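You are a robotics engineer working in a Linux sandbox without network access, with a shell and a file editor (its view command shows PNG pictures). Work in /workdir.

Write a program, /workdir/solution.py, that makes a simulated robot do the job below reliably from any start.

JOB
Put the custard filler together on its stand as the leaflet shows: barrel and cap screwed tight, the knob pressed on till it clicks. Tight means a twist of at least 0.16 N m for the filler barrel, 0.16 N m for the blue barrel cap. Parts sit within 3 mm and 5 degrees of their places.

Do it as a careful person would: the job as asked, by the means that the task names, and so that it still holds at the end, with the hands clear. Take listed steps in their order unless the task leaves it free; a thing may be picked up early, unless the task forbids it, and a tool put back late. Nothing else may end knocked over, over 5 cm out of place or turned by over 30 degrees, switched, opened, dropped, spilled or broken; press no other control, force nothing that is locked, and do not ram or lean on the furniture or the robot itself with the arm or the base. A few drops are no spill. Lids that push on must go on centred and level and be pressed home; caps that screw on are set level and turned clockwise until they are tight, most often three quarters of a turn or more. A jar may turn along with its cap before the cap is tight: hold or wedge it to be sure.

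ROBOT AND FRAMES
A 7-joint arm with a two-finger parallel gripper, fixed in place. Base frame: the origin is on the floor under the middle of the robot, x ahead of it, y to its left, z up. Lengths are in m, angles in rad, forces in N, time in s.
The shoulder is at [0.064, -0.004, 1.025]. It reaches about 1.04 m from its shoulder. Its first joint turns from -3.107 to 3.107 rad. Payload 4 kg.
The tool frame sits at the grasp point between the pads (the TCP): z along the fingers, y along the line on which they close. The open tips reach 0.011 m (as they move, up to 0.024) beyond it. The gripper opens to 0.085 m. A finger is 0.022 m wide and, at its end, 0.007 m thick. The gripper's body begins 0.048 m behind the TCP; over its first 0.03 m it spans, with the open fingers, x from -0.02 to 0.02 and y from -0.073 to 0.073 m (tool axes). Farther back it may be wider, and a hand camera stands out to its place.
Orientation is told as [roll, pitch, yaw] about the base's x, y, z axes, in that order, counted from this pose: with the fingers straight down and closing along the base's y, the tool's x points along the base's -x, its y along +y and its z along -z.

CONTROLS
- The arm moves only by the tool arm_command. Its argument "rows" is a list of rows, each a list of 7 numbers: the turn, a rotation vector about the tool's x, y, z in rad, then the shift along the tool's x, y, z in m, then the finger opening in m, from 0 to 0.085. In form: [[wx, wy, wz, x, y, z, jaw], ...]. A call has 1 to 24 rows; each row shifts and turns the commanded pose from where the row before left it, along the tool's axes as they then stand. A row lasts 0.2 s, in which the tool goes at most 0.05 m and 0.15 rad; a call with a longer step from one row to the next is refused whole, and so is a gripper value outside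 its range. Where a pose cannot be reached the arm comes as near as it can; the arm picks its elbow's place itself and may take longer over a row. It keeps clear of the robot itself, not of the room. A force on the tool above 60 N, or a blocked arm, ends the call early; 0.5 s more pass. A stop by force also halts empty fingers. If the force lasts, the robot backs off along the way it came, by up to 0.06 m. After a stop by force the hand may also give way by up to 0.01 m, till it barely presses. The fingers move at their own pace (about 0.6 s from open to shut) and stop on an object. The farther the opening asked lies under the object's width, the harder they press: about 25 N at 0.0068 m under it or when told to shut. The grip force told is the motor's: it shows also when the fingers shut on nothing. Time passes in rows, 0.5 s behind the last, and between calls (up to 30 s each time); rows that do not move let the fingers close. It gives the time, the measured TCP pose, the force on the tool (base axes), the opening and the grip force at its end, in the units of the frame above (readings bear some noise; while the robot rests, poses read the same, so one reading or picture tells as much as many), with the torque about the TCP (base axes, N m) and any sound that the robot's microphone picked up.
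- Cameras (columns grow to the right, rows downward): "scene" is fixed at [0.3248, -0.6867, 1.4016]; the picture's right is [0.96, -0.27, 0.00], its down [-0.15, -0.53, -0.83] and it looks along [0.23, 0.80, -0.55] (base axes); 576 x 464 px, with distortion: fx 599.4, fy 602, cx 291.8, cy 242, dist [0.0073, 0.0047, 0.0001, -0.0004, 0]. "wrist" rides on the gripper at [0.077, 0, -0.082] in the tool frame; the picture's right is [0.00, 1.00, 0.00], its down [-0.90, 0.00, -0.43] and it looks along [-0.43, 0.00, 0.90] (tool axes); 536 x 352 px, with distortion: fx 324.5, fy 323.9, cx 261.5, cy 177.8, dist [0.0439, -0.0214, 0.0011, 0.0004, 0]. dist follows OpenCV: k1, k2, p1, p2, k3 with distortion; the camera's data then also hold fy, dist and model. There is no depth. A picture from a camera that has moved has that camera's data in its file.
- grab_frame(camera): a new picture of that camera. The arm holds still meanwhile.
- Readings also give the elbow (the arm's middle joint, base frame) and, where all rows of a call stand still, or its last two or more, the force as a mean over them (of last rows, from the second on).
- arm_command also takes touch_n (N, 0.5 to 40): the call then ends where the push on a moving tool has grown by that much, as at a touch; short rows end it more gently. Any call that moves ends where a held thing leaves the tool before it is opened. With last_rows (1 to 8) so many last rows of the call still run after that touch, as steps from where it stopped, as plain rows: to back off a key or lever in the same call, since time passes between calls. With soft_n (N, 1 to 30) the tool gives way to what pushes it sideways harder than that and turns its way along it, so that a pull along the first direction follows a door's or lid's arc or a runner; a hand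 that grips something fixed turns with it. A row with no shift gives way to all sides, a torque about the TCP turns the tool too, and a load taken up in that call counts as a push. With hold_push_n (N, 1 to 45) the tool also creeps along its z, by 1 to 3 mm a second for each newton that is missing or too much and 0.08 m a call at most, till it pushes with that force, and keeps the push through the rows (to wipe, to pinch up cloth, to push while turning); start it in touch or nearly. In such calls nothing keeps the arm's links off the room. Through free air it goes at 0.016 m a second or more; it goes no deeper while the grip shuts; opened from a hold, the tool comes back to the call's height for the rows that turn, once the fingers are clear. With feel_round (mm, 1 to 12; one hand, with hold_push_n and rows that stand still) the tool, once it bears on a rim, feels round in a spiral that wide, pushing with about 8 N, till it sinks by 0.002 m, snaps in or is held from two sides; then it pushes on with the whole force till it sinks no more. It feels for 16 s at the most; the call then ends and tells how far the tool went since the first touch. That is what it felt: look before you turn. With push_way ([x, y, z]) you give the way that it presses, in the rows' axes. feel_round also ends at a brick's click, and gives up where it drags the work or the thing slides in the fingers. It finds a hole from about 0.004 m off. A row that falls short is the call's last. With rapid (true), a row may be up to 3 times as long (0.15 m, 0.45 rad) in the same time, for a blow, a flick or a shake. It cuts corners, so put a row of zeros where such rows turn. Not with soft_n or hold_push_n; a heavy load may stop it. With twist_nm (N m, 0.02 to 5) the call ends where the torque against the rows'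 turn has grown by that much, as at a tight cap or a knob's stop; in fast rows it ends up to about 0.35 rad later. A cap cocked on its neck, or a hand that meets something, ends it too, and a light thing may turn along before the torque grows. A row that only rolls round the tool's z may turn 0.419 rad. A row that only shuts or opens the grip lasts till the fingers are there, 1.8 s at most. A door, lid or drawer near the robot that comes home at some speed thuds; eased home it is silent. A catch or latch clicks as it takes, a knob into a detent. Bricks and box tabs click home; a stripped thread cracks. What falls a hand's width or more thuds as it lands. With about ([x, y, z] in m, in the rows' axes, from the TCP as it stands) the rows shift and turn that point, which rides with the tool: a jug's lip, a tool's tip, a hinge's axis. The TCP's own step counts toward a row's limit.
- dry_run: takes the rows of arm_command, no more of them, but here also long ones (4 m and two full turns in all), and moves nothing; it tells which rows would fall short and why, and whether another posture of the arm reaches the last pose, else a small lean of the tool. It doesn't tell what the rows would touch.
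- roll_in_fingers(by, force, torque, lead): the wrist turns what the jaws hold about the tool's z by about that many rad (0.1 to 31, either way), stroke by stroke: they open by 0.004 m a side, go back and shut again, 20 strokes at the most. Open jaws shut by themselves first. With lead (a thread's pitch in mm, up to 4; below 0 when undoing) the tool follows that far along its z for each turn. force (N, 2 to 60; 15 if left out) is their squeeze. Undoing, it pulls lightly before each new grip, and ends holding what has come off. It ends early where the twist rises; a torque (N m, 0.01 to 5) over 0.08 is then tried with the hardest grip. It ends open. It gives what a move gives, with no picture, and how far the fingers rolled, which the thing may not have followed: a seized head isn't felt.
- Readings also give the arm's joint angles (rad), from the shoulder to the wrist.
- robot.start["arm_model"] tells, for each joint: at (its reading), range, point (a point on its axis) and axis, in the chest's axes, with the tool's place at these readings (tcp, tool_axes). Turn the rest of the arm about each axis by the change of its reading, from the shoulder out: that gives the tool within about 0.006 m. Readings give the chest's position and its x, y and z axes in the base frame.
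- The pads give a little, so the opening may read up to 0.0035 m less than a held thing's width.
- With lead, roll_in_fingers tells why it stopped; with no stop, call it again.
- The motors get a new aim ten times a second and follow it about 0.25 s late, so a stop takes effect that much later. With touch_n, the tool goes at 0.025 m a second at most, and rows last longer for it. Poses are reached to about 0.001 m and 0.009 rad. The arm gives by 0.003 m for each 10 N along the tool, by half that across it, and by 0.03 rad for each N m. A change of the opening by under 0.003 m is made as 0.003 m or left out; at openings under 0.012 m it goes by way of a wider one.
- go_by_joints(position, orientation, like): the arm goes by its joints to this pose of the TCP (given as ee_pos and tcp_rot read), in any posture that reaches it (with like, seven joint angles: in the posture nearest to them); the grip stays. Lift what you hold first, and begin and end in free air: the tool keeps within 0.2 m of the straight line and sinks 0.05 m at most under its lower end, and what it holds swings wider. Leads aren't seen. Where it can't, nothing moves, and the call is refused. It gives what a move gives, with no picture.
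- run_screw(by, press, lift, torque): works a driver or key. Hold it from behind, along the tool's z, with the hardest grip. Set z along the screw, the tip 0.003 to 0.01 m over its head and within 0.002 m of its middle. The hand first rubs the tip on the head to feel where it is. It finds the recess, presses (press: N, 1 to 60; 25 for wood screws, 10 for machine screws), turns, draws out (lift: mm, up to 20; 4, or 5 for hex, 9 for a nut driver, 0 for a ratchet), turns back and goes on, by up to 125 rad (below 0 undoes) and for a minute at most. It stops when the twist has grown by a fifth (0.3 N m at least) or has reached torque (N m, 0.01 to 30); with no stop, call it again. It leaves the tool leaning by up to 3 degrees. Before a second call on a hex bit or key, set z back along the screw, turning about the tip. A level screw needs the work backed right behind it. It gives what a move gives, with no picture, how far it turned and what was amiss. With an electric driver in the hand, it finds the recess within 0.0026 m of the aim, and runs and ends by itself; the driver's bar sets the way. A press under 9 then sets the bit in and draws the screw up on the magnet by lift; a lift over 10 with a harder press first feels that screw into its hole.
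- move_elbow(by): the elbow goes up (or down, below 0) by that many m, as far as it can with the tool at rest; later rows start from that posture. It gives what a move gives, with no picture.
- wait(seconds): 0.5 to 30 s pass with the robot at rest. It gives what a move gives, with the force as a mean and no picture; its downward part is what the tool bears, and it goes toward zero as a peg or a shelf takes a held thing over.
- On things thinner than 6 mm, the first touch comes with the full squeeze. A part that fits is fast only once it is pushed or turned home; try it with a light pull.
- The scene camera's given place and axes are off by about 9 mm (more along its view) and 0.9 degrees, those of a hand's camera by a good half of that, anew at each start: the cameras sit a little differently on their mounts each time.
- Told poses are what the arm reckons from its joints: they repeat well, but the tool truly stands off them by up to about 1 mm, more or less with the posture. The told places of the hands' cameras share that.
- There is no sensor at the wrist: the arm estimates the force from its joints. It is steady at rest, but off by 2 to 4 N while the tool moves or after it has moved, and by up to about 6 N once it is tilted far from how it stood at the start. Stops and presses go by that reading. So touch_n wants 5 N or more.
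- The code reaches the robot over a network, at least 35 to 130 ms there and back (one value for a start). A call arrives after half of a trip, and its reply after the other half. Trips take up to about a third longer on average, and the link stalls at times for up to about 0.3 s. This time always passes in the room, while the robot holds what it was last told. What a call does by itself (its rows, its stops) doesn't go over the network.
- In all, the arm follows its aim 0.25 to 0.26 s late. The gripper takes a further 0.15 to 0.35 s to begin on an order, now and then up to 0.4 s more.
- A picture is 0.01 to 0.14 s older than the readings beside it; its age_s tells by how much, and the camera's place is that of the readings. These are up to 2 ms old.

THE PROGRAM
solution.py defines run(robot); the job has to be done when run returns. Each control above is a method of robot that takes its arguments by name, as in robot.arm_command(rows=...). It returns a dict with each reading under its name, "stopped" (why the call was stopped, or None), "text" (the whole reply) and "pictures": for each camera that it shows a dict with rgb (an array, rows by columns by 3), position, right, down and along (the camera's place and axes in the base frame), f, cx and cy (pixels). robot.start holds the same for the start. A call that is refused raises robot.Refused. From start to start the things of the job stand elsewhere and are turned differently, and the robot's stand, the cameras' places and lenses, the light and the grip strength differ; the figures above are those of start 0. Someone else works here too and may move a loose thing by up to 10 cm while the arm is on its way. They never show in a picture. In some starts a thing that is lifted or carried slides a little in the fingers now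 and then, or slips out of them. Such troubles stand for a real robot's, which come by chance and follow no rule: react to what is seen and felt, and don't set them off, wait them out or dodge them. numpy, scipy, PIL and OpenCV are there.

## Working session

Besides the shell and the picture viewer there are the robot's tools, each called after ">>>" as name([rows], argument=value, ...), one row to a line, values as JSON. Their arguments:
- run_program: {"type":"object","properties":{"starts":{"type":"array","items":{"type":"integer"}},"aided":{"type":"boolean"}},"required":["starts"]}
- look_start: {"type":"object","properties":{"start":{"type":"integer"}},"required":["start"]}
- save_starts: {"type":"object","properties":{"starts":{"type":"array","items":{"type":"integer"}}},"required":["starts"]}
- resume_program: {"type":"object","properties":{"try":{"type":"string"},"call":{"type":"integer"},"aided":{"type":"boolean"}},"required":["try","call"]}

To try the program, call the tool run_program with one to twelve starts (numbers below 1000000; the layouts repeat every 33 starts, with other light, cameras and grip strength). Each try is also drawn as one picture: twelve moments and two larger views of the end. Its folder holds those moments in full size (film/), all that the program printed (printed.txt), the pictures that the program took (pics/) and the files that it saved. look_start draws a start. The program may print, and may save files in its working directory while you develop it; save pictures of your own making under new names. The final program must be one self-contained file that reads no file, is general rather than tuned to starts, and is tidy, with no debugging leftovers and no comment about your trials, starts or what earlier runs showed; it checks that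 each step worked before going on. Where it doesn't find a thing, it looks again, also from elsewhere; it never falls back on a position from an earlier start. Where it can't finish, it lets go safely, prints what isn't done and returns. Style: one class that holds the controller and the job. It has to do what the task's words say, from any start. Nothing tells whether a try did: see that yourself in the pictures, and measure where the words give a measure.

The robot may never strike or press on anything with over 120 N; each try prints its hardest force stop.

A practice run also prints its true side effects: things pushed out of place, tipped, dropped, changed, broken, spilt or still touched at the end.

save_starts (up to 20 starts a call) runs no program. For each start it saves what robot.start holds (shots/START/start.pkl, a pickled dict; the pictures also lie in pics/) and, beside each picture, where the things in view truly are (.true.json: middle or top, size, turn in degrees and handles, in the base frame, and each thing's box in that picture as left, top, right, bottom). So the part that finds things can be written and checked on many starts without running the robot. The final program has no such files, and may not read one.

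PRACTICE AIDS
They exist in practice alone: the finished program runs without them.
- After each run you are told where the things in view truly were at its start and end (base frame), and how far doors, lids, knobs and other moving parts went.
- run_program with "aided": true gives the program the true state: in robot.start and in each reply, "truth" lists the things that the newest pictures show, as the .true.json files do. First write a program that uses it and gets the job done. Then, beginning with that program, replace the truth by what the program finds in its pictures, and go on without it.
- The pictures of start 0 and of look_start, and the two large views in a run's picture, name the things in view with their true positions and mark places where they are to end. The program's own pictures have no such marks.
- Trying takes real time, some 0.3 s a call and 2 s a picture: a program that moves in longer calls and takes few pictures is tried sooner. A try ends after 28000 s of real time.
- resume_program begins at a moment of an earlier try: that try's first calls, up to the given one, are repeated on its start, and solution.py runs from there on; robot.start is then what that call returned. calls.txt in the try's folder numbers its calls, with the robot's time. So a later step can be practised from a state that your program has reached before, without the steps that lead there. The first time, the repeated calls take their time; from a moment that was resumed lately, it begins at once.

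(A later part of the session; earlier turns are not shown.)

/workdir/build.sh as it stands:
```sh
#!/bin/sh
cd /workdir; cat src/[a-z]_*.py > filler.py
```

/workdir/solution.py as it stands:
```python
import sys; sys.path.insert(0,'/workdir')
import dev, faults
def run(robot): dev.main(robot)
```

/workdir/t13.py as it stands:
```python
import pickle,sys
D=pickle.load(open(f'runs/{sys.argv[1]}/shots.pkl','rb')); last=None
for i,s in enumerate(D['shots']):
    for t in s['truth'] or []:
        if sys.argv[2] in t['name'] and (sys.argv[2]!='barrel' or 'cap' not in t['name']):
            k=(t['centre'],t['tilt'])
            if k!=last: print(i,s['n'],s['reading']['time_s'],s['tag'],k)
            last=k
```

>>> run_program(starts=[66,69,71,76,77,80,81,88,91,92,98,100], aided=true)

```text
start 66: the program ran to its end; ended at 2110 s after 1211 calls; force stops 0; side effects: none; picture: runs/023_start66/film.png
truly, at the start (base frame, m): brass nozzle middle [0.485, 0.175, 0.814], turned 57.0 degrees; green strainer middle [0.676, 0.321, 0.811], turned -14.0 degrees; piston rod middle [0.595, -0.208, 0.869], turned 35.0 degrees; red stop collar middle [0.667, -0.282, 0.813], turned -178.0 degrees; filler barrel middle [0.509, 0.074, 0.833], turned -130.0 degrees; blue barrel cap middle [0.543, 0.317, 0.816], turned 35.0 degrees; black push knob middle [0.61, -0.084, 0.823], turned -8.0 degrees; filler stand middle [0.63, 0.03, 0.847], turned -90.0 degrees; yellow prep board middle [0.63, 0.03, 0.823], turned -90.0 degrees
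truly, at the end (base frame, m): brass nozzle middle [0.63, 0.03, 0.875], turned -65.0 degrees; green strainer middle [0.631, 0.03, 0.899], turned -4.0 degrees; piston rod middle [0.631, 0.031, 0.969], turned 83.0 degrees; red stop collar middle [0.63, 0.03, 0.995], turned -37.0 degrees; filler barrel middle [0.631, 0.03, 0.923], turned 13.0 degrees; blue barrel cap middle [0.631, 0.03, 0.969], turned 172.0 degrees; black push knob middle [0.761, 0.035, 0.823], turned 15.0 degrees; filler stand middle [0.631, 0.03, 0.847], turned -90.0 degrees; yellow prep board middle [0.63, 0.03, 0.823], turned -90.0 degrees

start 69: the program ran to its end; ended at 2302 s after 1450 calls; force stops 0; side effects: filler cap is still touched; picture: runs/023_start69/film.png
truly, at the start (base frame, m): brass nozzle middle [0.435, 0.188, 0.814], turned 171.0 degrees; green strainer middle [0.588, 0.148, 0.813], turned 127.0 degrees; piston rod middle [0.569, -0.199, 0.869], turned 158.0 degrees; red stop collar middle [0.462, 0.097, 0.824], turned -177.0 degrees; filler barrel middle [0.479, 0.037, 0.833], turned -98.0 degrees; blue barrel cap middle [0.592, 0.247, 0.817], turned 162.0 degrees; black push knob middle [0.645, -0.199, 0.823], turned 105.0 degrees
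truly, at the end (base frame, m): brass nozzle middle [0.58, 0.03, 0.875], turned -155.0 degrees; green strainer middle [0.58, 0.03, 0.899], turned 148.0 degrees; piston rod middle [0.58, 0.03, 0.969], turned -12.0 degrees; red stop collar middle [0.429, 0.152, 0.813], turned 89.0 degrees; filler barrel middle [0.58, 0.03, 0.923], turned -57.0 degrees; blue barrel cap middle [0.508, -0.135, 0.866], turned 167.0 degrees; black push knob middle [0.645, -0.199, 0.823], turned 105.0 degrees; filler stand middle [0.58, 0.03, 0.847], turned -90.0 degrees; yellow prep board middle [0.58, 0.03, 0.823], turned -90.0 degrees; filler leaflet middle [0.815, 0.03, 0.933], turned -90.0 degrees; cracker middle [0.793, -0.368, 0.811], turned -66.0 degrees; cracker middle [0.836, -0.386, 0.82], turned -54.0 degrees; cracker middle [0.865, -0.348, 0.818], turned -40.0 degrees

start 71: the program ran to its end; ended at 1005 s after 549 calls; force stops 0; side effects: none; picture: runs/023_start71/film.png
truly, at the start (base frame, m): brass nozzle middle [0.7, 0.099, 0.833], turned 10.0 degrees; green strainer middle [0.565, 0.107, 0.813], turned -100.0 degrees; piston rod middle [0.589, -0.202, 0.869], turned 93.0 degrees; red stop collar middle [0.578, -0.319, 0.824], turned 52.0 degrees; filler barrel middle [0.724, 0.2, 0.833], turned -22.0 degrees; blue barrel cap middle [0.63, 0.145, 0.817], turned -90.0 degrees; black push knob middle [0.547, -0.023, 0.82], turned -24.0 degrees
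truly, at the end (base frame, m): brass nozzle middle [0.68, -0.07, 0.875], turned 159.0 degrees; green strainer middle [0.681, -0.07, 0.899], turned -20.0 degrees; piston rod middle [0.68, -0.071, 0.969], turned 154.0 degrees; red stop collar middle [0.681, -0.071, 0.995], turned -118.0 degrees; filler barrel middle [0.681, -0.07, 0.923], turned 13.0 degrees; blue barrel cap middle [0.681, -0.07, 0.97], turned 63.0 degrees; black push knob middle [0.68, -0.071, 1.034], turned -73.0 degrees; filler stand middle [0.681, -0.07, 0.847], turned -90.0 degrees; yellow prep board middle [0.68, -0.07, 0.823], turned -90.0 degrees

start 76: the program ran to its end; ended at 2303 s after 1263 calls; force stops 0; side effects: none; picture: runs/023_start76/film.png
truly, at the start (base frame, m): brass nozzle middle [0.563, 0.114, 0.833], turned 170.0 degrees; green strainer middle [0.52, 0.005, 0.813], turned -96.0 degrees; piston rod middle [0.62, -0.396, 0.813], turned 40.0 degrees; red stop collar middle [0.644, -0.207, 0.824], turned 149.0 degrees; filler barrel middle [0.671, 0.168, 0.833], turned -39.0 degrees; blue barrel cap middle [0.518, 0.189, 0.817], turned 4.0 degrees; black push knob middle [0.578, -0.143, 0.823], turned 165.0 degrees
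truly, at the end (base frame, m): brass nozzle middle [0.751, -0.062, 0.821], turned -6.0 degrees; green strainer middle [0.52, 0.005, 0.813], turned -96.0 degrees; piston rod middle [0.62, -0.396, 0.813], turned 40.0 degrees; red stop collar middle [0.575, -0.233, 0.824], turned 37.0 degrees; filler barrel middle [0.68, 0.219, 0.857], turned -98.0 degrees; blue barrel cap middle [0.518, 0.189, 0.817], turned 4.0 degrees; black push knob middle [0.694, -0.2, 0.823], turned 104.0 degrees; filler stand middle [0.63, -0.02, 0.847], turned -90.0 degrees; yellow prep board middle [0.63, -0.02, 0.823], turned -90.0 degrees; filler leaflet middle [0.865, -0.02, 0.933], turned -90.0 degrees; cracker middle [0.843, -0.418, 0.811], turned -66.0 degrees; cracker middle [0.915, -0.398, 0.818], turned -40.0 degrees; cracker middle [0.886, -0.437, 0.82], turned -54.0 degrees; cracker middle [0.892, -0.443, 0.809], turned -70.0 degrees; cracker middle [0.967, -0.382, 0.81], turned -120.0 degrees; cracker box middle [0.977, -0.43, 0.843], turned -66.0 degrees

start 77: the program ran to its end; ended at 1231 s after 690 calls; force stops 0; side effects: none; picture: runs/023_start77/film.png
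truly, at the start (base frame, m): brass nozzle middle [0.419, -0.109, 0.833], turned 135.0 degrees; green strainer middle [0.584, 0.304, 0.813], turned -174.0 degrees; piston rod middle [0.418, 0.134, 0.869], turned -158.0 degrees; red stop collar middle [0.477, -0.146, 0.824], turned -115.0 degrees; filler barrel middle [0.58, 0.245, 0.857], turned -90.0 degrees; blue barrel cap middle [0.45, 0.276, 0.817], turned 148.0 degrees; black push knob middle [0.498, -0.231, 0.823], turned 41.0 degrees; empty sachet middle [0.602, 0.41, 0.8], its own corners [[0.577, 0.451, 0.8], [0.58, 0.368, 0.8], [0.626, 0.371, 0.8], [0.624, 0.452, 0.8]], 100% lying open; cracker sandwich middle [0.726, 0.399, 0.858], turned 89.0 degrees; cracker sandwich middle [0.722, 0.348, 0.836], turned -180.0 degrees; cracker sandwich middle [0.722, 0.414, 0.836], turned -179.0 degrees; cracker sandwich middle [0.722, 0.348, 0.815], turned 179.0 degrees; filler stand middle [0.53, 0.03, 0.847], turned -90.0 degrees; cracker sandwich middle [0.722, 0.413, 0.815], turned -2.0 degrees; cracker sandwich middle [0.726, 0.481, 0.858], turned 179.0 degrees; cracker sandwich middle [0.722, 0.479, 0.836], turned -180.0 degrees
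truly, at the end (base frame, m): brass nozzle middle [0.531, 0.03, 0.875], turned -36.0 degrees; green strainer middle [0.532, 0.03, 0.899], turned -40.0 degrees; piston rod middle [0.531, 0.03, 0.969], turned -7.0 degrees; red stop collar middle [0.531, 0.03, 0.995], turned 75.0 degrees; filler barrel middle [0.531, 0.03, 0.923], turned 60.0 degrees; blue barrel cap middle [0.531, 0.03, 0.969], turned -54.0 degrees; black push knob middle [0.531, 0.03, 1.034], turned -100.0 degrees; filler stand middle [0.531, 0.03, 0.847], turned -90.0 degrees; yellow prep board middle [0.53, 0.03, 0.823], turned -90.0 degrees; filler leaflet middle [0.765, 0.03, 0.933], turned -90.0 degrees

start 80: the program ran to its end; ended at 1084 s after 614 calls; force stops 0; side effects: none; picture: runs/023_start80/film.png
truly, at the start (base frame, m): brass nozzle middle [0.752, -0.231, 0.833], turned 16.0 degrees; green strainer middle [0.63, -0.169, 0.813], turned -90.0 degrees; piston rod middle [0.735, -0.155, 0.869], turned -90.0 degrees; red stop collar middle [0.649, -0.228, 0.824], turned -90.0 degrees; filler barrel middle [0.542, 0.082, 0.831], turned -104.0 degrees; blue barrel cap middle [0.566, 0.025, 0.817], turned 6.0 degrees; black push knob middle [0.563, -0.229, 0.823], turned 12.0 degrees; filler stand middle [0.68, -0.02, 0.847], turned -90.0 degrees
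truly, at the end (base frame, m): brass nozzle middle [0.68, -0.02, 0.875], turned -47.0 degrees; green strainer middle [0.68, -0.02, 0.899], turned -41.0 degrees; piston rod middle [0.68, -0.02, 0.969], turned 3.0 degrees; red stop collar middle [0.68, -0.02, 0.995], turned -40.0 degrees; filler barrel middle [0.68, -0.02, 0.923], turned 91.0 degrees; blue barrel cap middle [0.68, -0.02, 0.969], turned -94.0 degrees; black push knob middle [0.68, -0.02, 1.034], turned 83.0 degrees; filler stand middle [0.68, -0.02, 0.847], turned -90.0 degrees; yellow prep board middle [0.68, -0.02, 0.823], turned -90.0 degrees

start 81: the program ran to its end; ended at 1194 s after 656 calls; force stops 0; side effects: none; picture: runs/023_start81/film.png
truly, at the start (base frame, m): brass nozzle middle [0.698, 0.24, 0.833], turned 162.0 degrees; green strainer middle [0.634, 0.244, 0.813], turned -100.0 degrees; piston rod middle [0.74, -0.159, 0.869], turned -113.0 degrees; red stop collar middle [0.589, -0.196, 0.813], turned -91.0 degrees; filler barrel middle [0.813, 0.25, 0.833], turned -93.0 degrees; blue barrel cap middle [0.603, 0.092, 0.816], turned 104.0 degrees; black push knob middle [0.639, -0.12, 0.823], turned 95.0 degrees; filler stand middle [0.73, -0.02, 0.847], turned -90.0 degrees; yellow prep board middle [0.73, -0.02, 0.823], turned -90.0 degrees
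truly, at the end (base frame, m): brass nozzle middle [0.73, -0.02, 0.875], turned 139.0 degrees; green strainer middle [0.73, -0.02, 0.899], turned 39.0 degrees; piston rod middle [0.73, -0.02, 0.969], turned -80.0 degrees; red stop collar middle [0.73, -0.02, 0.995], turned 145.0 degrees; filler barrel middle [0.73, -0.02, 0.923], turned -57.0 degrees; blue barrel cap middle [0.73, -0.02, 0.969], turned -83.0 degrees; black push knob middle [0.73, -0.02, 1.034], turned -135.0 degrees; filler stand middle [0.73, -0.02, 0.847], turned -90.0 degrees

start 88: the program ran to its end; ended at 941 s after 524 calls; force stops 0; side effects: none; picture: runs/023_start88/film.png
truly, at the start (base frame, m): brass nozzle middle [0.58, 0.21, 0.836], turned -90.0 degrees; green strainer middle [0.561, 0.274, 0.813], turned 15.0 degrees; piston rod middle [0.42, -0.001, 0.869], turned -25.0 degrees; red stop collar middle [0.614, -0.191, 0.824], turned -55.0 degrees; filler barrel middle [0.421, 0.212, 0.833], turned 7.0 degrees; blue barrel cap middle [0.411, 0.309, 0.817], turned -123.0 degrees; black push knob middle [0.433, -0.09, 0.823], turned 38.0 degrees
truly, at the end (base frame, m): brass nozzle middle [0.53, 0.08, 0.875], turned -68.0 degrees; green strainer middle [0.53, 0.08, 0.899], turned 38.0 degrees; piston rod middle [0.531, 0.08, 0.969], turned 17.0 degrees; red stop collar middle [0.531, 0.08, 0.995], turned -66.0 degrees; filler barrel middle [0.53, 0.08, 0.923], turned 178.0 degrees; blue barrel cap middle [0.53, 0.08, 0.969], turned -114.0 degrees; black push knob middle [0.531, 0.08, 1.034], turned 88.0 degrees; filler stand middle [0.53, 0.08, 0.847], turned -90.0 degrees; yellow prep board middle [0.53, 0.08, 0.823], turned -90.0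 degrees; filler leaflet middle [0.765, 0.08, 0.933], turned -90.0 degrees

start 91: the program ran to its end; ended at 1640 s after 930 calls; force stops 0; side effects: none; picture: runs/023_start91/film.png
truly, at the start (base frame, m): brass nozzle middle [0.697, 0.234, 0.815], turned 176.0 degrees; green strainer middle [0.549, 0.085, 0.811], turned 151.0 degrees; piston rod middle [0.757, -0.441, 0.813], turned 176.0 degrees; red stop collar middle [0.565, -0.271, 0.824], turned 28.0 degrees; filler barrel middle [0.73, 0.114, 0.833], turned -114.0 degrees; blue barrel cap middle [0.554, -0.024, 0.816], turned 128.0 degrees; black push knob middle [0.633, -0.195, 0.823], turned -111.0 degrees
truly, at the end (base frame, m): brass nozzle middle [0.68, -0.07, 0.875], turned 150.0 degrees; green strainer middle [0.681, -0.07, 0.899], turned -145.0 degrees; piston rod middle [0.681, -0.07, 0.969], turned 9.0 degrees; red stop collar middle [0.681, -0.07, 0.995], turned -142.0 degrees; filler barrel middle [0.681, -0.07, 0.923], turned -100.0 degrees; blue barrel cap middle [0.681, -0.07, 0.969], turned -151.0 degrees; black push knob middle [0.681, -0.07, 1.034], turned -152.0 degrees; filler stand middle [0.681, -0.07, 0.847], turned -90.0 degrees; yellow prep board middle [0.68, -0.07, 0.823], turned -90.0 degrees

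start 92: the program ran to its end; ended at 1153 s after 653 calls; force stops 0; side effects: none; picture: runs/023_start92/film.png
truly, at the start (base frame, m): brass nozzle middle [0.589, 0.181, 0.833], turned 58.0 degrees; green strainer middle [0.568, 0.075, 0.813], turned 47.0 degrees; piston rod middle [0.693, 0.044, 0.869], turned -23.0 degrees; red stop collar middle [0.733, -0.377, 0.813], turned -176.0 degrees; filler barrel middle [0.731, 0.164, 0.833], turned -23.0 degrees; blue barrel cap middle [0.565, -0.038, 0.817], turned -141.0 degrees; black push knob middle [0.658, -0.204, 0.823], turned 149.0 degrees
truly, at the end (base frame, m): brass nozzle middle [0.681, -0.07, 0.875], turned -83.0 degrees; green strainer middle [0.681, -0.07, 0.899], turned -163.0 degrees; piston rod middle [0.68, -0.071, 0.969], turned 14.0 degrees; red stop collar middle [0.68, -0.07, 0.995], turned -35.0 degrees; filler barrel middle [0.68, -0.07, 0.923], turned -180.0 degrees; blue barrel cap middle [0.68, -0.07, 0.97], turned -22.0 degrees; black push knob middle [0.68, -0.071, 1.034], turned -140.0 degrees; filler stand middle [0.68, -0.07, 0.847], turned -90.0 degrees; yellow prep board middle [0.68, -0.07, 0.823], turned -90.0 degrees

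start 98: the program ran to its end; ended at 1095 s after 648 calls; force stops 0; side effects: none; picture: runs/023_start98/film.png
truly, at the start (base frame, m): brass nozzle middle [0.63, 0.11, 0.836], turned -90.0 degrees; green strainer middle [0.539, 0.091, 0.813], turned 12.0 degrees; piston rod middle [0.35, 0.054, 0.803], turned -109.0 degrees; red stop collar middle [0.489, -0.098, 0.824], turned -41.0 degrees; filler barrel middle [0.647, 0.227, 0.833], turned -102.0 degrees; blue barrel cap middle [0.509, 0.195, 0.817], turned 150.0 degrees; black push knob middle [0.449, -0.174, 0.82], turned -47.0 degrees; filler stand middle [0.58, -0.02, 0.847], turned -90.0 degrees; yellow prep board middle [0.58, -0.02, 0.823], turned -90.0 degrees
truly, at the end (base frame, m): brass nozzle middle [0.581, -0.02, 0.875], turned -117.0 degrees; green strainer middle [0.581, -0.021, 0.899], turned 32.0 degrees; piston rod middle [0.581, -0.02, 0.969], turned -90.0 degrees; red stop collar middle [0.581, -0.02, 0.995], turned -133.0 degrees; filler barrel middle [0.581, -0.02, 0.923], turned 164.0 degrees; blue barrel cap middle [0.581, -0.02, 0.97], turned 166.0 degrees; black push knob middle [0.581, -0.02, 1.034], turned -111.0 degrees; filler stand middle [0.581, -0.02, 0.847], turned -90.0 degrees; yellow prep board middle [0.58, -0.02, 0.823], turned -90.0 degrees

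start 100: the program ran to its end; ended at 1013 s after 549 calls; force stops 0; side effects: none; picture: runs/023_start100/film.png
truly, at the start (base frame, m): brass nozzle middle [0.576, -0.084, 0.833], turned -120.0 degrees; green strainer middle [0.662, 0.066, 0.813], turned -175.0 degrees; piston rod middle [0.659, -0.288, 0.869], turned 158.0 degrees; red stop collar middle [0.53, -0.21, 0.813], turned -91.0 degrees; filler barrel middle [0.761, 0.204, 0.833], turned -70.0 degrees; blue barrel cap middle [0.646, 0.152, 0.817], turned -112.0 degrees; black push knob middle [0.65, -0.213, 0.823], turned -38.0 degrees
truly, at the end (base frame, m): brass nozzle middle [0.681, -0.07, 0.875], turned 51.0 degrees; green strainer middle [0.681, -0.069, 0.899], turned -67.0 degrees; piston rod middle [0.68, -0.07, 0.969], turned -71.0 degrees; red stop collar middle [0.68, -0.07, 0.995], turned -125.0 degrees; filler barrel middle [0.68, -0.07, 0.923], turned -69.0 degrees; blue barrel cap middle [0.68, -0.07, 0.969], turned 38.0 degrees; black push knob middle [0.68, -0.07, 1.034], turned 122.0 degrees; filler stand middle [0.68, -0.07, 0.847], turned -90.0 degrees; yellow prep board middle [0.68, -0.07, 0.823], turned -90.0 degrees
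```

```bash
cd /workdir; for r in runs/023_*; do echo "== $r $(tail -1 $r/log.txt)"; grep -h "Setback\|Error\|stand is not\|heard\|FAULT\|put together\|Not done" $r/log.txt | cut -c1-110 | uniq -c ; done
```

```text
== runs/023_start100 real 2205 s, cpu 150 s
      1 FAULT drop barrel 0.004506656903729636
      1 Setback: the barrel slipped out of the fingers.
      1 FAULT no press
      1    ! 536 heard: snap
      1 The filler is put together.
== runs/023_start66 real 3403 s, cpu 372 s
      2 Setback: the piston slipped out of the fingers.
      1 Setback: the cap is no longer where it was.
      1 FAULT drop knob 0.008922961556000522
      1    ! 705 heard: thud
      1 Setback: the knob slipped out of the fingers.
     11 Setback: no way to grip the knob.
      1 Not done: knob.
== runs/023_start69 real 3912 s, cpu 490 s
      1 Setback: the barrel slipped out of the fingers.
      1 Setback: the cap slipped out of the fingers.
      1 FAULT drop cap 0.006169017363223674
      1    ! 500 heard: thud
      2 Setback: the cap slipped out of the fingers.
      1 Setback: no way to grip the cap.
      2 Setback: the cap slipped out of the fingers.
      1 Setback: the cap cannot be put there as it is held.
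      2 Setback: the cap slipped out of the fingers.
      1     if s.last.get('time_s',0)>s.limit: raise KeyError('dev time limit')
      1 KeyError: 'dev time limit'
== runs/023_start71 real 2195 s, cpu 159 s
      1 FAULT drop barrel 0.005983165942416236
      1 Setback: the barrel slipped out of the fingers.
      1 FAULT no press
      1    ! 536 heard: snap
      1 The filler is put together.
== runs/023_start76 real 3673 s, cpu 601 s
      1 FAULT drop nozzle 0.009173917490573547
      1 Setback: the nozzle slipped out of the fingers.
      4 Setback: no way to grip the nozzle.
      1     if s.last.get('time_s',0)>s.limit: raise KeyError('dev time limit')
      1 KeyError: 'dev time limit'
== runs/023_start77 real 2614 s, cpu 194 s
      1 FAULT drop strainer 0.006379990312278946
      1 Setback: the strainer slipped out of the fingers.
      1 The stand is not as it was: looking for it again.
      1 Setback: the cap is no longer where it was.
      1 Setback: the knob slipped out of the fingers.
      1 FAULT no press
      1    ! 677 heard: snap | stopped in row 14: the force on the tool changed by as much as was asked; the commanded
      1 The filler is put together.
== runs/023_start80 real 2377 s, cpu 200 s
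      1 FAULT drop nozzle 0.007835094308109388
      1 Setback: the nozzle slipped out of the fingers.
      1 The stand is not as it was: looking for it again.
      1 FAULT no press
      1    ! 601 heard: snap
      1 The filler is put together.
== runs/023_start81 real 2399 s, cpu 202 s
      1 FAULT drop barrel 0.007780060623290419
      1 Setback: the barrel slipped out of the fingers.
      1 Setback: the piston does not sit right on the stand.
      1 FAULT no press
      1    ! 643 heard: snap
      1 The filler is put together.
== runs/023_start88 real 2080 s, cpu 143 s
      1 FAULT drop nozzle 0.007017737812722684
      1 Setback: the nozzle slipped out of the fingers.
      1 FAULT no press
      1    ! 511 heard: snap | stopped in row 14: the force on the tool changed by as much as was asked; the commanded
      1 The filler is put together.
== runs/023_start91 real 3030 s, cpu 232 s
      1 Setback: the barrel slipped out of the fingers.
      1 Setback: the cap cannot be put there as it is held.
      1 FAULT drop knob 0.004585444997623159
      1    ! 691 heard: thud
      1 Setback: the knob slipped out of the fingers.
      1 Setback: no free way with the knob.
      1 FAULT no press
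      1    ! 917 heard: snap
      1 The filler is put together.
== runs/023_start92 real 2477 s, cpu 192 s
      1 FAULT drop nozzle 0.008024214839243825
      1 Setback: the nozzle slipped out of the fingers.
      1 The stand is not as it was: looking for it again.
      1 FAULT no press
      1    ! 640 heard: snap
      1 The filler is put together.
== runs/023_start98 real 2220 s, cpu 154 s
      1 FAULT drop collar 0.005775401312510033
      1 Setback: the collar slipped out of the fingers.
      1    ! 504 heard: thud
      1 FAULT no press
      1    ! 635 heard: snap
      1 The filler is put together.
```

```bash
cd /workdir && sed -n '/===== cap/,$p' runs/023_start69/log.txt | grep -v "  stand\|^$" | cut -c1-170 | head -120
```

```text
399 t697 ===== cap
411 t711   search cap 1.2mm,1d 0.78 s0.68 3.9s 3
411 t711 located cap 0.7mm,0d
411 t711 grip cap goals 1 lean 0 tilt 0 head -80 foot [ 0.    0.   22.32] open 80 1.3s
418 t728   reach cap d[-0.1 -0.4  0. ] 0.0d s0.52
   ! 421 stopped in row 5: the held thing left the tool; the commanded pose is now the measured one
Setback: the cap slipped out of the fingers.
421 t733 free hand None
469 t795 found cap 0.8mm,3d, col 0.7mm,-1d, kno 2.1mm,4d board [0.582 0.03 ] 0.0 0.0 stand [0.579 0.029]
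469 t795 ===== cap
481 t811   search cap 1.5mm,0d 0.80 s0.65 2.6s 3
481 t811 located cap 0.8mm,0d
481 t811 grip cap goals 1 lean 0 tilt 0 head -80 foot [ 0.    0.   22.32] open 80 0.9s
487 t821   reach cap d[-0.1 -0.6  0. ] 0.0d s0.41
496 t834   held ['cap d[0.9 2.3 2.8] 5.0d s0.55'] 0.2 cap 0.8mm,0d
FAULT drop cap 0.006169017363223674
   ! 500 heard: thud
Setback: the cap slipped out of the fingers.
500 t838 free hand None
548 t906 found cap 2.3mm,-4d, col 1.2mm,-0d, kno 1.2mm,4d board [0.58  0.032] 0.0 0.0 stand [0.579 0.03 ]
548 t906 ===== cap
556 t919 check cap None ['cap d[-0.4 -0.2 -0.6] 0.0d s0.19', 'cap d[ 1.2 -0.7 -1.2] 0.0d s0.19', 'cap d[-0.5 -0.1  0.2] 0.0d s0.19', 'cap d[ 0.4 -0.3  0. ] 5.7d s0.23'] (
571 t938   search cap 1.8mm,-0d 0.68 s0.50 2.4s 3
571 t938 located cap 1.8mm,-0d
571 t938 NO grip cap 1 0.2s
571 t938 NO grip cap 24 3.1s
571 t938 grip cap goals 20 lean 145 tilt 19 head 106 foot [-0.162  0.     8.448] open 80 6.4s
578 t960   reach cap d[ 0.1 -0.   0. ] 0.0d s0.34
586 t968   held ['cap d[-0.3 -0.5  0. ] 1.1d s0.46'] 0.3 cap 2.1mm,-1d
603 t990   search cap 1.5mm,-0d 0.80 s0.12 3.3s 3
603 t990   search kno 5.6mm,1d !! 0.73 s0.54 1.1s 3
603 t990 located cap 1.5mm,-0d
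603 t990 NO grip cap 1 0.2s
603 t990 NO grip cap 24 1.0s
603 t990 grip cap goals 20 lean 145 tilt 35 head -90 foot [-5.162 -0.    11.948] open 80 1.1s
609 t1005   reach cap d[-0.2  0.2  0. ] 0.0d s0.42
617 t1017   held ['cap d[-0.   0.8 -1.8] 0.4d s0.40'] 3.7 cap 4.2mm,-2d !!
634 t1040   search cap 1.8mm,-1d 0.82 s0.13 3.0s 3
634 t1040 located cap 1.8mm,-1d
634 t1040 NO grip cap 1 0.2s
634 t1040 NO grip cap 24 0.8s
634 t1040 grip cap goals 20 lean 145 tilt 34 head -60 foot [-5.162  0.    11.948] open 80 2.0s
640 t1054   reach cap d[-0.2 -0.1  0. ] 0.0d s0.40
   ! 645 stopped in row 15: the held thing left the tool; the commanded pose is now the measured one
Setback: the cap slipped out of the fingers.
645 t1062 free hand None
694 t1131 found cap 1.6mm,-2d, col 1.2mm,-2d, kno 1.9mm,3d board [0.578 0.03 ] 0.0 0.0 stand [0.58 0.03]
694 t1131 ===== cap
702 t1145 check cap None ['cap d[-0.4 -0.2 -1.5] 0.0d s0.21', 'cap d[ 0.9 -1.   0.8] 0.0d s0.18', 'cap d[-0.7  0.6  0.6] 0.0d s0.19', 'cap d[-0.7 -0.4 -0.3] 1.8d s0.22'] 
715 t1162   search cap 1.1mm,-1d 0.75 s0.53 4.1s 3
715 t1162 located cap 1.1mm,-1d
715 t1162 NO grip cap 1 0.2s
715 t1162 NO grip cap 24 2.0s
715 t1162 grip cap goals 20 lean 145 tilt 34 head -70 foot [-5.162 -0.    11.948] open 80 1.5s
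723 t1182   reach cap d[-0.   0.4  0. ] 0.0d s0.35
731 t1194   held ['cap d[-0.5 -0.6  0.5] 1.2d s0.40'] 0.6 cap 1.1mm,-1d
749 t1218   search cap 2.0mm,-1d 0.80 s0.11 2.9s 3
749 t1218   search kno 5.8mm,1d !! 0.72 s0.52 0.8s 3
749 t1218 located cap 2.0mm,-1d
749 t1218 NO grip cap 1 0.1s
749 t1218 NO grip cap 24 1.2s
749 t1218 grip cap goals 20 lean 145 tilt 34 head -60 foot [-5.162  0.    11.948] open 80 1.3s
755 t1234   reach cap d[-0.7  1.2  0. ] 0.0d s0.44
762 t1245   held ['cap d[-0.5 -1.   1.4] 0.9d s0.39'] 0.2 cap 2.1mm,-1d
779 t1268   search cap 1.6mm,-1d 0.81 s0.13 3.3s 3
779 t1268 located cap 1.6mm,-1d
779 t1268 NO grip cap 1 0.1s
779 t1268 NO grip cap 24 1.0s
779 t1268 grip cap goals 20 lean 145 tilt 34 head -50 foot [-5.162 -0.    11.948] open 80 1.0s
785 t1283   reach cap d[-0.6  0.6  0. ] 0.0d s0.45
792 t1294   held ['cap d[ 0.1  0.4 -1.7] 0.4d s0.37'] 0.2 cap 1.9mm,-1d
809 t1317   search cap 1.9mm,-1d 0.81 s0.14 3.3s 3
809 t1317 located cap 1.9mm,-1d
809 t1317 NO grip cap 1 0.1s
809 t1317 NO grip cap 24 1.1s
809 t1317 grip cap goals 20 lean 145 tilt 34 head -70 foot [-5.162 -0.    11.948] open 80 1.2s
815 t1331   reach cap d[-0.5  0.8  0. ] 0.0d s0.41
823 t1343   held ['cap d[-0.4  0.4 -1.3] 2.8d s0.43'] 0.4 cap 2.3mm,-1d
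840 t1366   search cap 1.9mm,-0d 0.80 s0.14 4.5s 3
840 t1366 located cap 1.9mm,-0d
840 t1366 NO grip cap 1 0.2s
840 t1366 NO grip cap 24 1.4s
840 t1366 grip cap goals 20 lean 145 tilt 35 head -50 foot [-5.162  0.    11.948] open 80 1.5s
846 t1381   reach cap d[-0.4  0.4  0. ] 0.0d s0.44
853 t1392   held ['cap d[ 0.2  0.3 -0.3] 1.0d s0.41'] 3.4 cap 4.4mm,-2d !!
Setback: no way to grip the cap.
857 t1400 free hand None
905 t1465 found cap 2.1mm,-2d, col 0.8mm,-0d, kno 2.7mm,6d board [0.58  0.028] 0.0 0.0 stand [0.579 0.03 ]
905 t1465 ===== cap
913 t1479 check cap None ['cap d[-0.2 -0.4 -1.5] 0.0d s0.19', 'cap d[ 1.7 -1.3 -0.5] 0.0d s0.20', 'cap d[ 0.4  0.8 -0.6] 0.0d s0.18', 'cap d[ 0.4 -0.7 -0.7] 4.8d s0.26'] 
927 t1496   search cap 1.5mm,-1d 0.77 s0.54 3.8s 3
927 t1496 located cap 1.5mm,-1d
927 t1496 NO grip cap 1 0.2s
927 t1496 NO grip cap 24 1.1s
927 t1496 grip cap goals 20 lean 145 tilt 34 head -60 foot [-5.162  0.    11.948] open 80 1.0s
935 t1515   reach cap d[-0.3  1.   0. ] 0.0d s0.42
   ! 940 stopped in row 16: the held thing left the tool; the commanded pose is now the measured one
Setback: the cap slipped out of the fingers.
940 t1523 free hand None
988 t1589 found cap 2.0mm,-2d, col 0.6mm,-0d, kno 1.8mm,3d board [0.582 0.03 ] 0.0 0.0 stand [0.579 0.029]
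988 t1589 ===== cap
996 t1602 check cap None ['cap d[ 0.1 -0.1 -2.2] 0.0d s0.16', 'cap d[ 1.2 -1.3  0. ] 0.0d s0.20', 'cap d[ 1.9 -0.4 -2.2] 0.0d s0.18', 'cap d[ 0.6 -0.5 -0.6] 4.7d s0.27'] 
1009 t1618   search cap 1.2mm,-1d 0.76 s0.53 3.5s 3
1009 t1618 located cap 1.2mm,-1d
1009 t1618 NO grip cap 1 0.2s
1009 t1618 NO grip cap 24 1.2s
1009 t1618 grip cap goals 20 lean 145 tilt 34 head -70 foot [-5.162 -0.    11.948] open 80 1.3s
1017 t1638   reach cap d[-0.3  0.9  0. ] 0.0d s0.38
   ! 1022 stopped in row 22: the held thing left the tool; the commanded pose is now the measured one
Setback: the cap slipped out of the fingers.
1022 t1648 free hand None
1070 t1716 found cap 1.9mm,-5d, col 0.6mm,-1d, kno 3.3mm,7d !! board [0.58  0.028] 0.0 0.0 stand [0.58 0.03]
1070 t1716 ===== cap
1078 t1730 check cap None ['cap d[-1.2 -0.6 -0.5] 0.0d s0.20', 'cap d[ 1.9 -1.5 -0.2] 0.0d s0.19', 'cap d[ 1.2  0.6 -1.4] 0.0d s0.17', 'cap d[-0.6 -0.4 -0. ] 1.9d s0.21']
1094 t1750   search cap 1.2mm,-0d 0.82 s0.46 4.7s 3
1094 t1750 located cap 1.2mm,-0d
1094 t1750 NO grip cap 1 0.2s
1094 t1750 NO grip cap 24 2.0s
1094 t1750 grip cap goals 20 lean -145 tilt 50 head 86 foot [ 5.162 -0.     8.448] open 80 4.1s
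1100 t1768   reach cap d[0.  0.7 0. ] 0.0d s0.46
```

```bash
cd /workdir && timeout 100 python t13.py 023_start69 cap | tail -40; timeout 100 python t13.py 023_start66 knob | tail -4;  timeout 100 python t13.py 023_start76 nozzle | tail -4
```

```text
0 4 9.4 survey ([0.592, 0.247, 0.817], 0)
74 429 744.2 survey ([0.602, 0.249, 0.817], 0)
89 496 833.5 held cap ([0.564, -0.013, 1.054], 0)
90 508 850.6 survey ([0.578, -0.043, 0.835], 131)
107 586 968.0 held cap ([0.555, -0.149, 0.868], 91)
108 595 980.8 locate cap ([0.564, -0.111, 0.817], 180)
112 617 1017.2 held cap ([0.555, -0.15, 0.867], 90)
113 626 1029.9 locate cap ([0.568, -0.114, 0.817], 180)
117 654 1074.6 survey ([0.573, -0.1, 0.817], 180)
134 731 1194.4 held cap ([0.553, -0.151, 0.866], 91)
135 741 1208.6 locate cap ([0.558, -0.112, 0.817], 180)
139 762 1244.9 held cap ([0.553, -0.152, 0.868], 91)
140 771 1257.9 locate cap ([0.563, -0.116, 0.817], 180)
144 792 1294.0 held cap ([0.553, -0.151, 0.868], 91)
145 801 1306.8 locate cap ([0.558, -0.114, 0.817], 180)
149 823 1342.9 held cap ([0.553, -0.152, 0.867], 91)
150 832 1355.8 locate cap ([0.566, -0.115, 0.817], 180)
154 853 1392.2 held cap ([0.553, -0.152, 0.868], 91)
155 865 1412.6 survey ([0.559, -0.115, 0.817], 180)
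172 948 1534.2 survey ([0.569, -0.1, 0.817], 180)
189 1030 1660.0 survey ([0.519, -0.058, 0.824], 165)
206 1108 1779.7 held cap ([0.512, -0.137, 0.862], 145)
207 1120 1797.8 survey ([0.501, -0.134, 0.817], 180)
224 1195 1910.3 held cap ([0.497, -0.137, 0.867], 91)
225 1204 1922.9 locate cap ([0.5, -0.099, 0.817], 180)
229 1231 1969.1 survey ([0.503, -0.089, 0.817], 180)
246 1309 2089.1 held cap ([0.495, -0.134, 0.867], 92)
247 1318 2102.0 locate cap ([0.499, -0.097, 0.817], 180)
251 1340 2138.2 held cap ([0.495, -0.135, 0.868], 91)
252 1349 2151.1 locate cap ([0.497, -0.097, 0.817], 180)
256 1376 2192.9 survey ([0.532, -0.113, 0.817], 180)
0 4 10.3 survey ([0.61, -0.084, 0.823], 0)
121 701 1221.4 held knob ([0.616, -0.011, 1.061], 0)
122 713 1238.8 survey ([0.761, 0.035, 0.823], 119)
0 4 10.1 survey ([0.563, 0.114, 0.833], 0)
23 124 225.8 held nozzle ([0.613, 0.022, 0.926], 0)
24 136 245.2 survey ([0.751, -0.062, 0.821], 71)
```

```bash
cd /workdir && ./build.sh && cp filler.py solution.py && cp filler.py /tmp/solution_v1.py && grep -n "truth\|open(\|import " solution.py && wc -l solution.py
```

```text
10:import itertools
11:from functools import lru_cache
12:from types import SimpleNamespace
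14:import cv2
15:import numpy as np
16:from scipy.optimize import least_squares
17:from scipy.spatial.transform import Rotation
1857 solution.py
```

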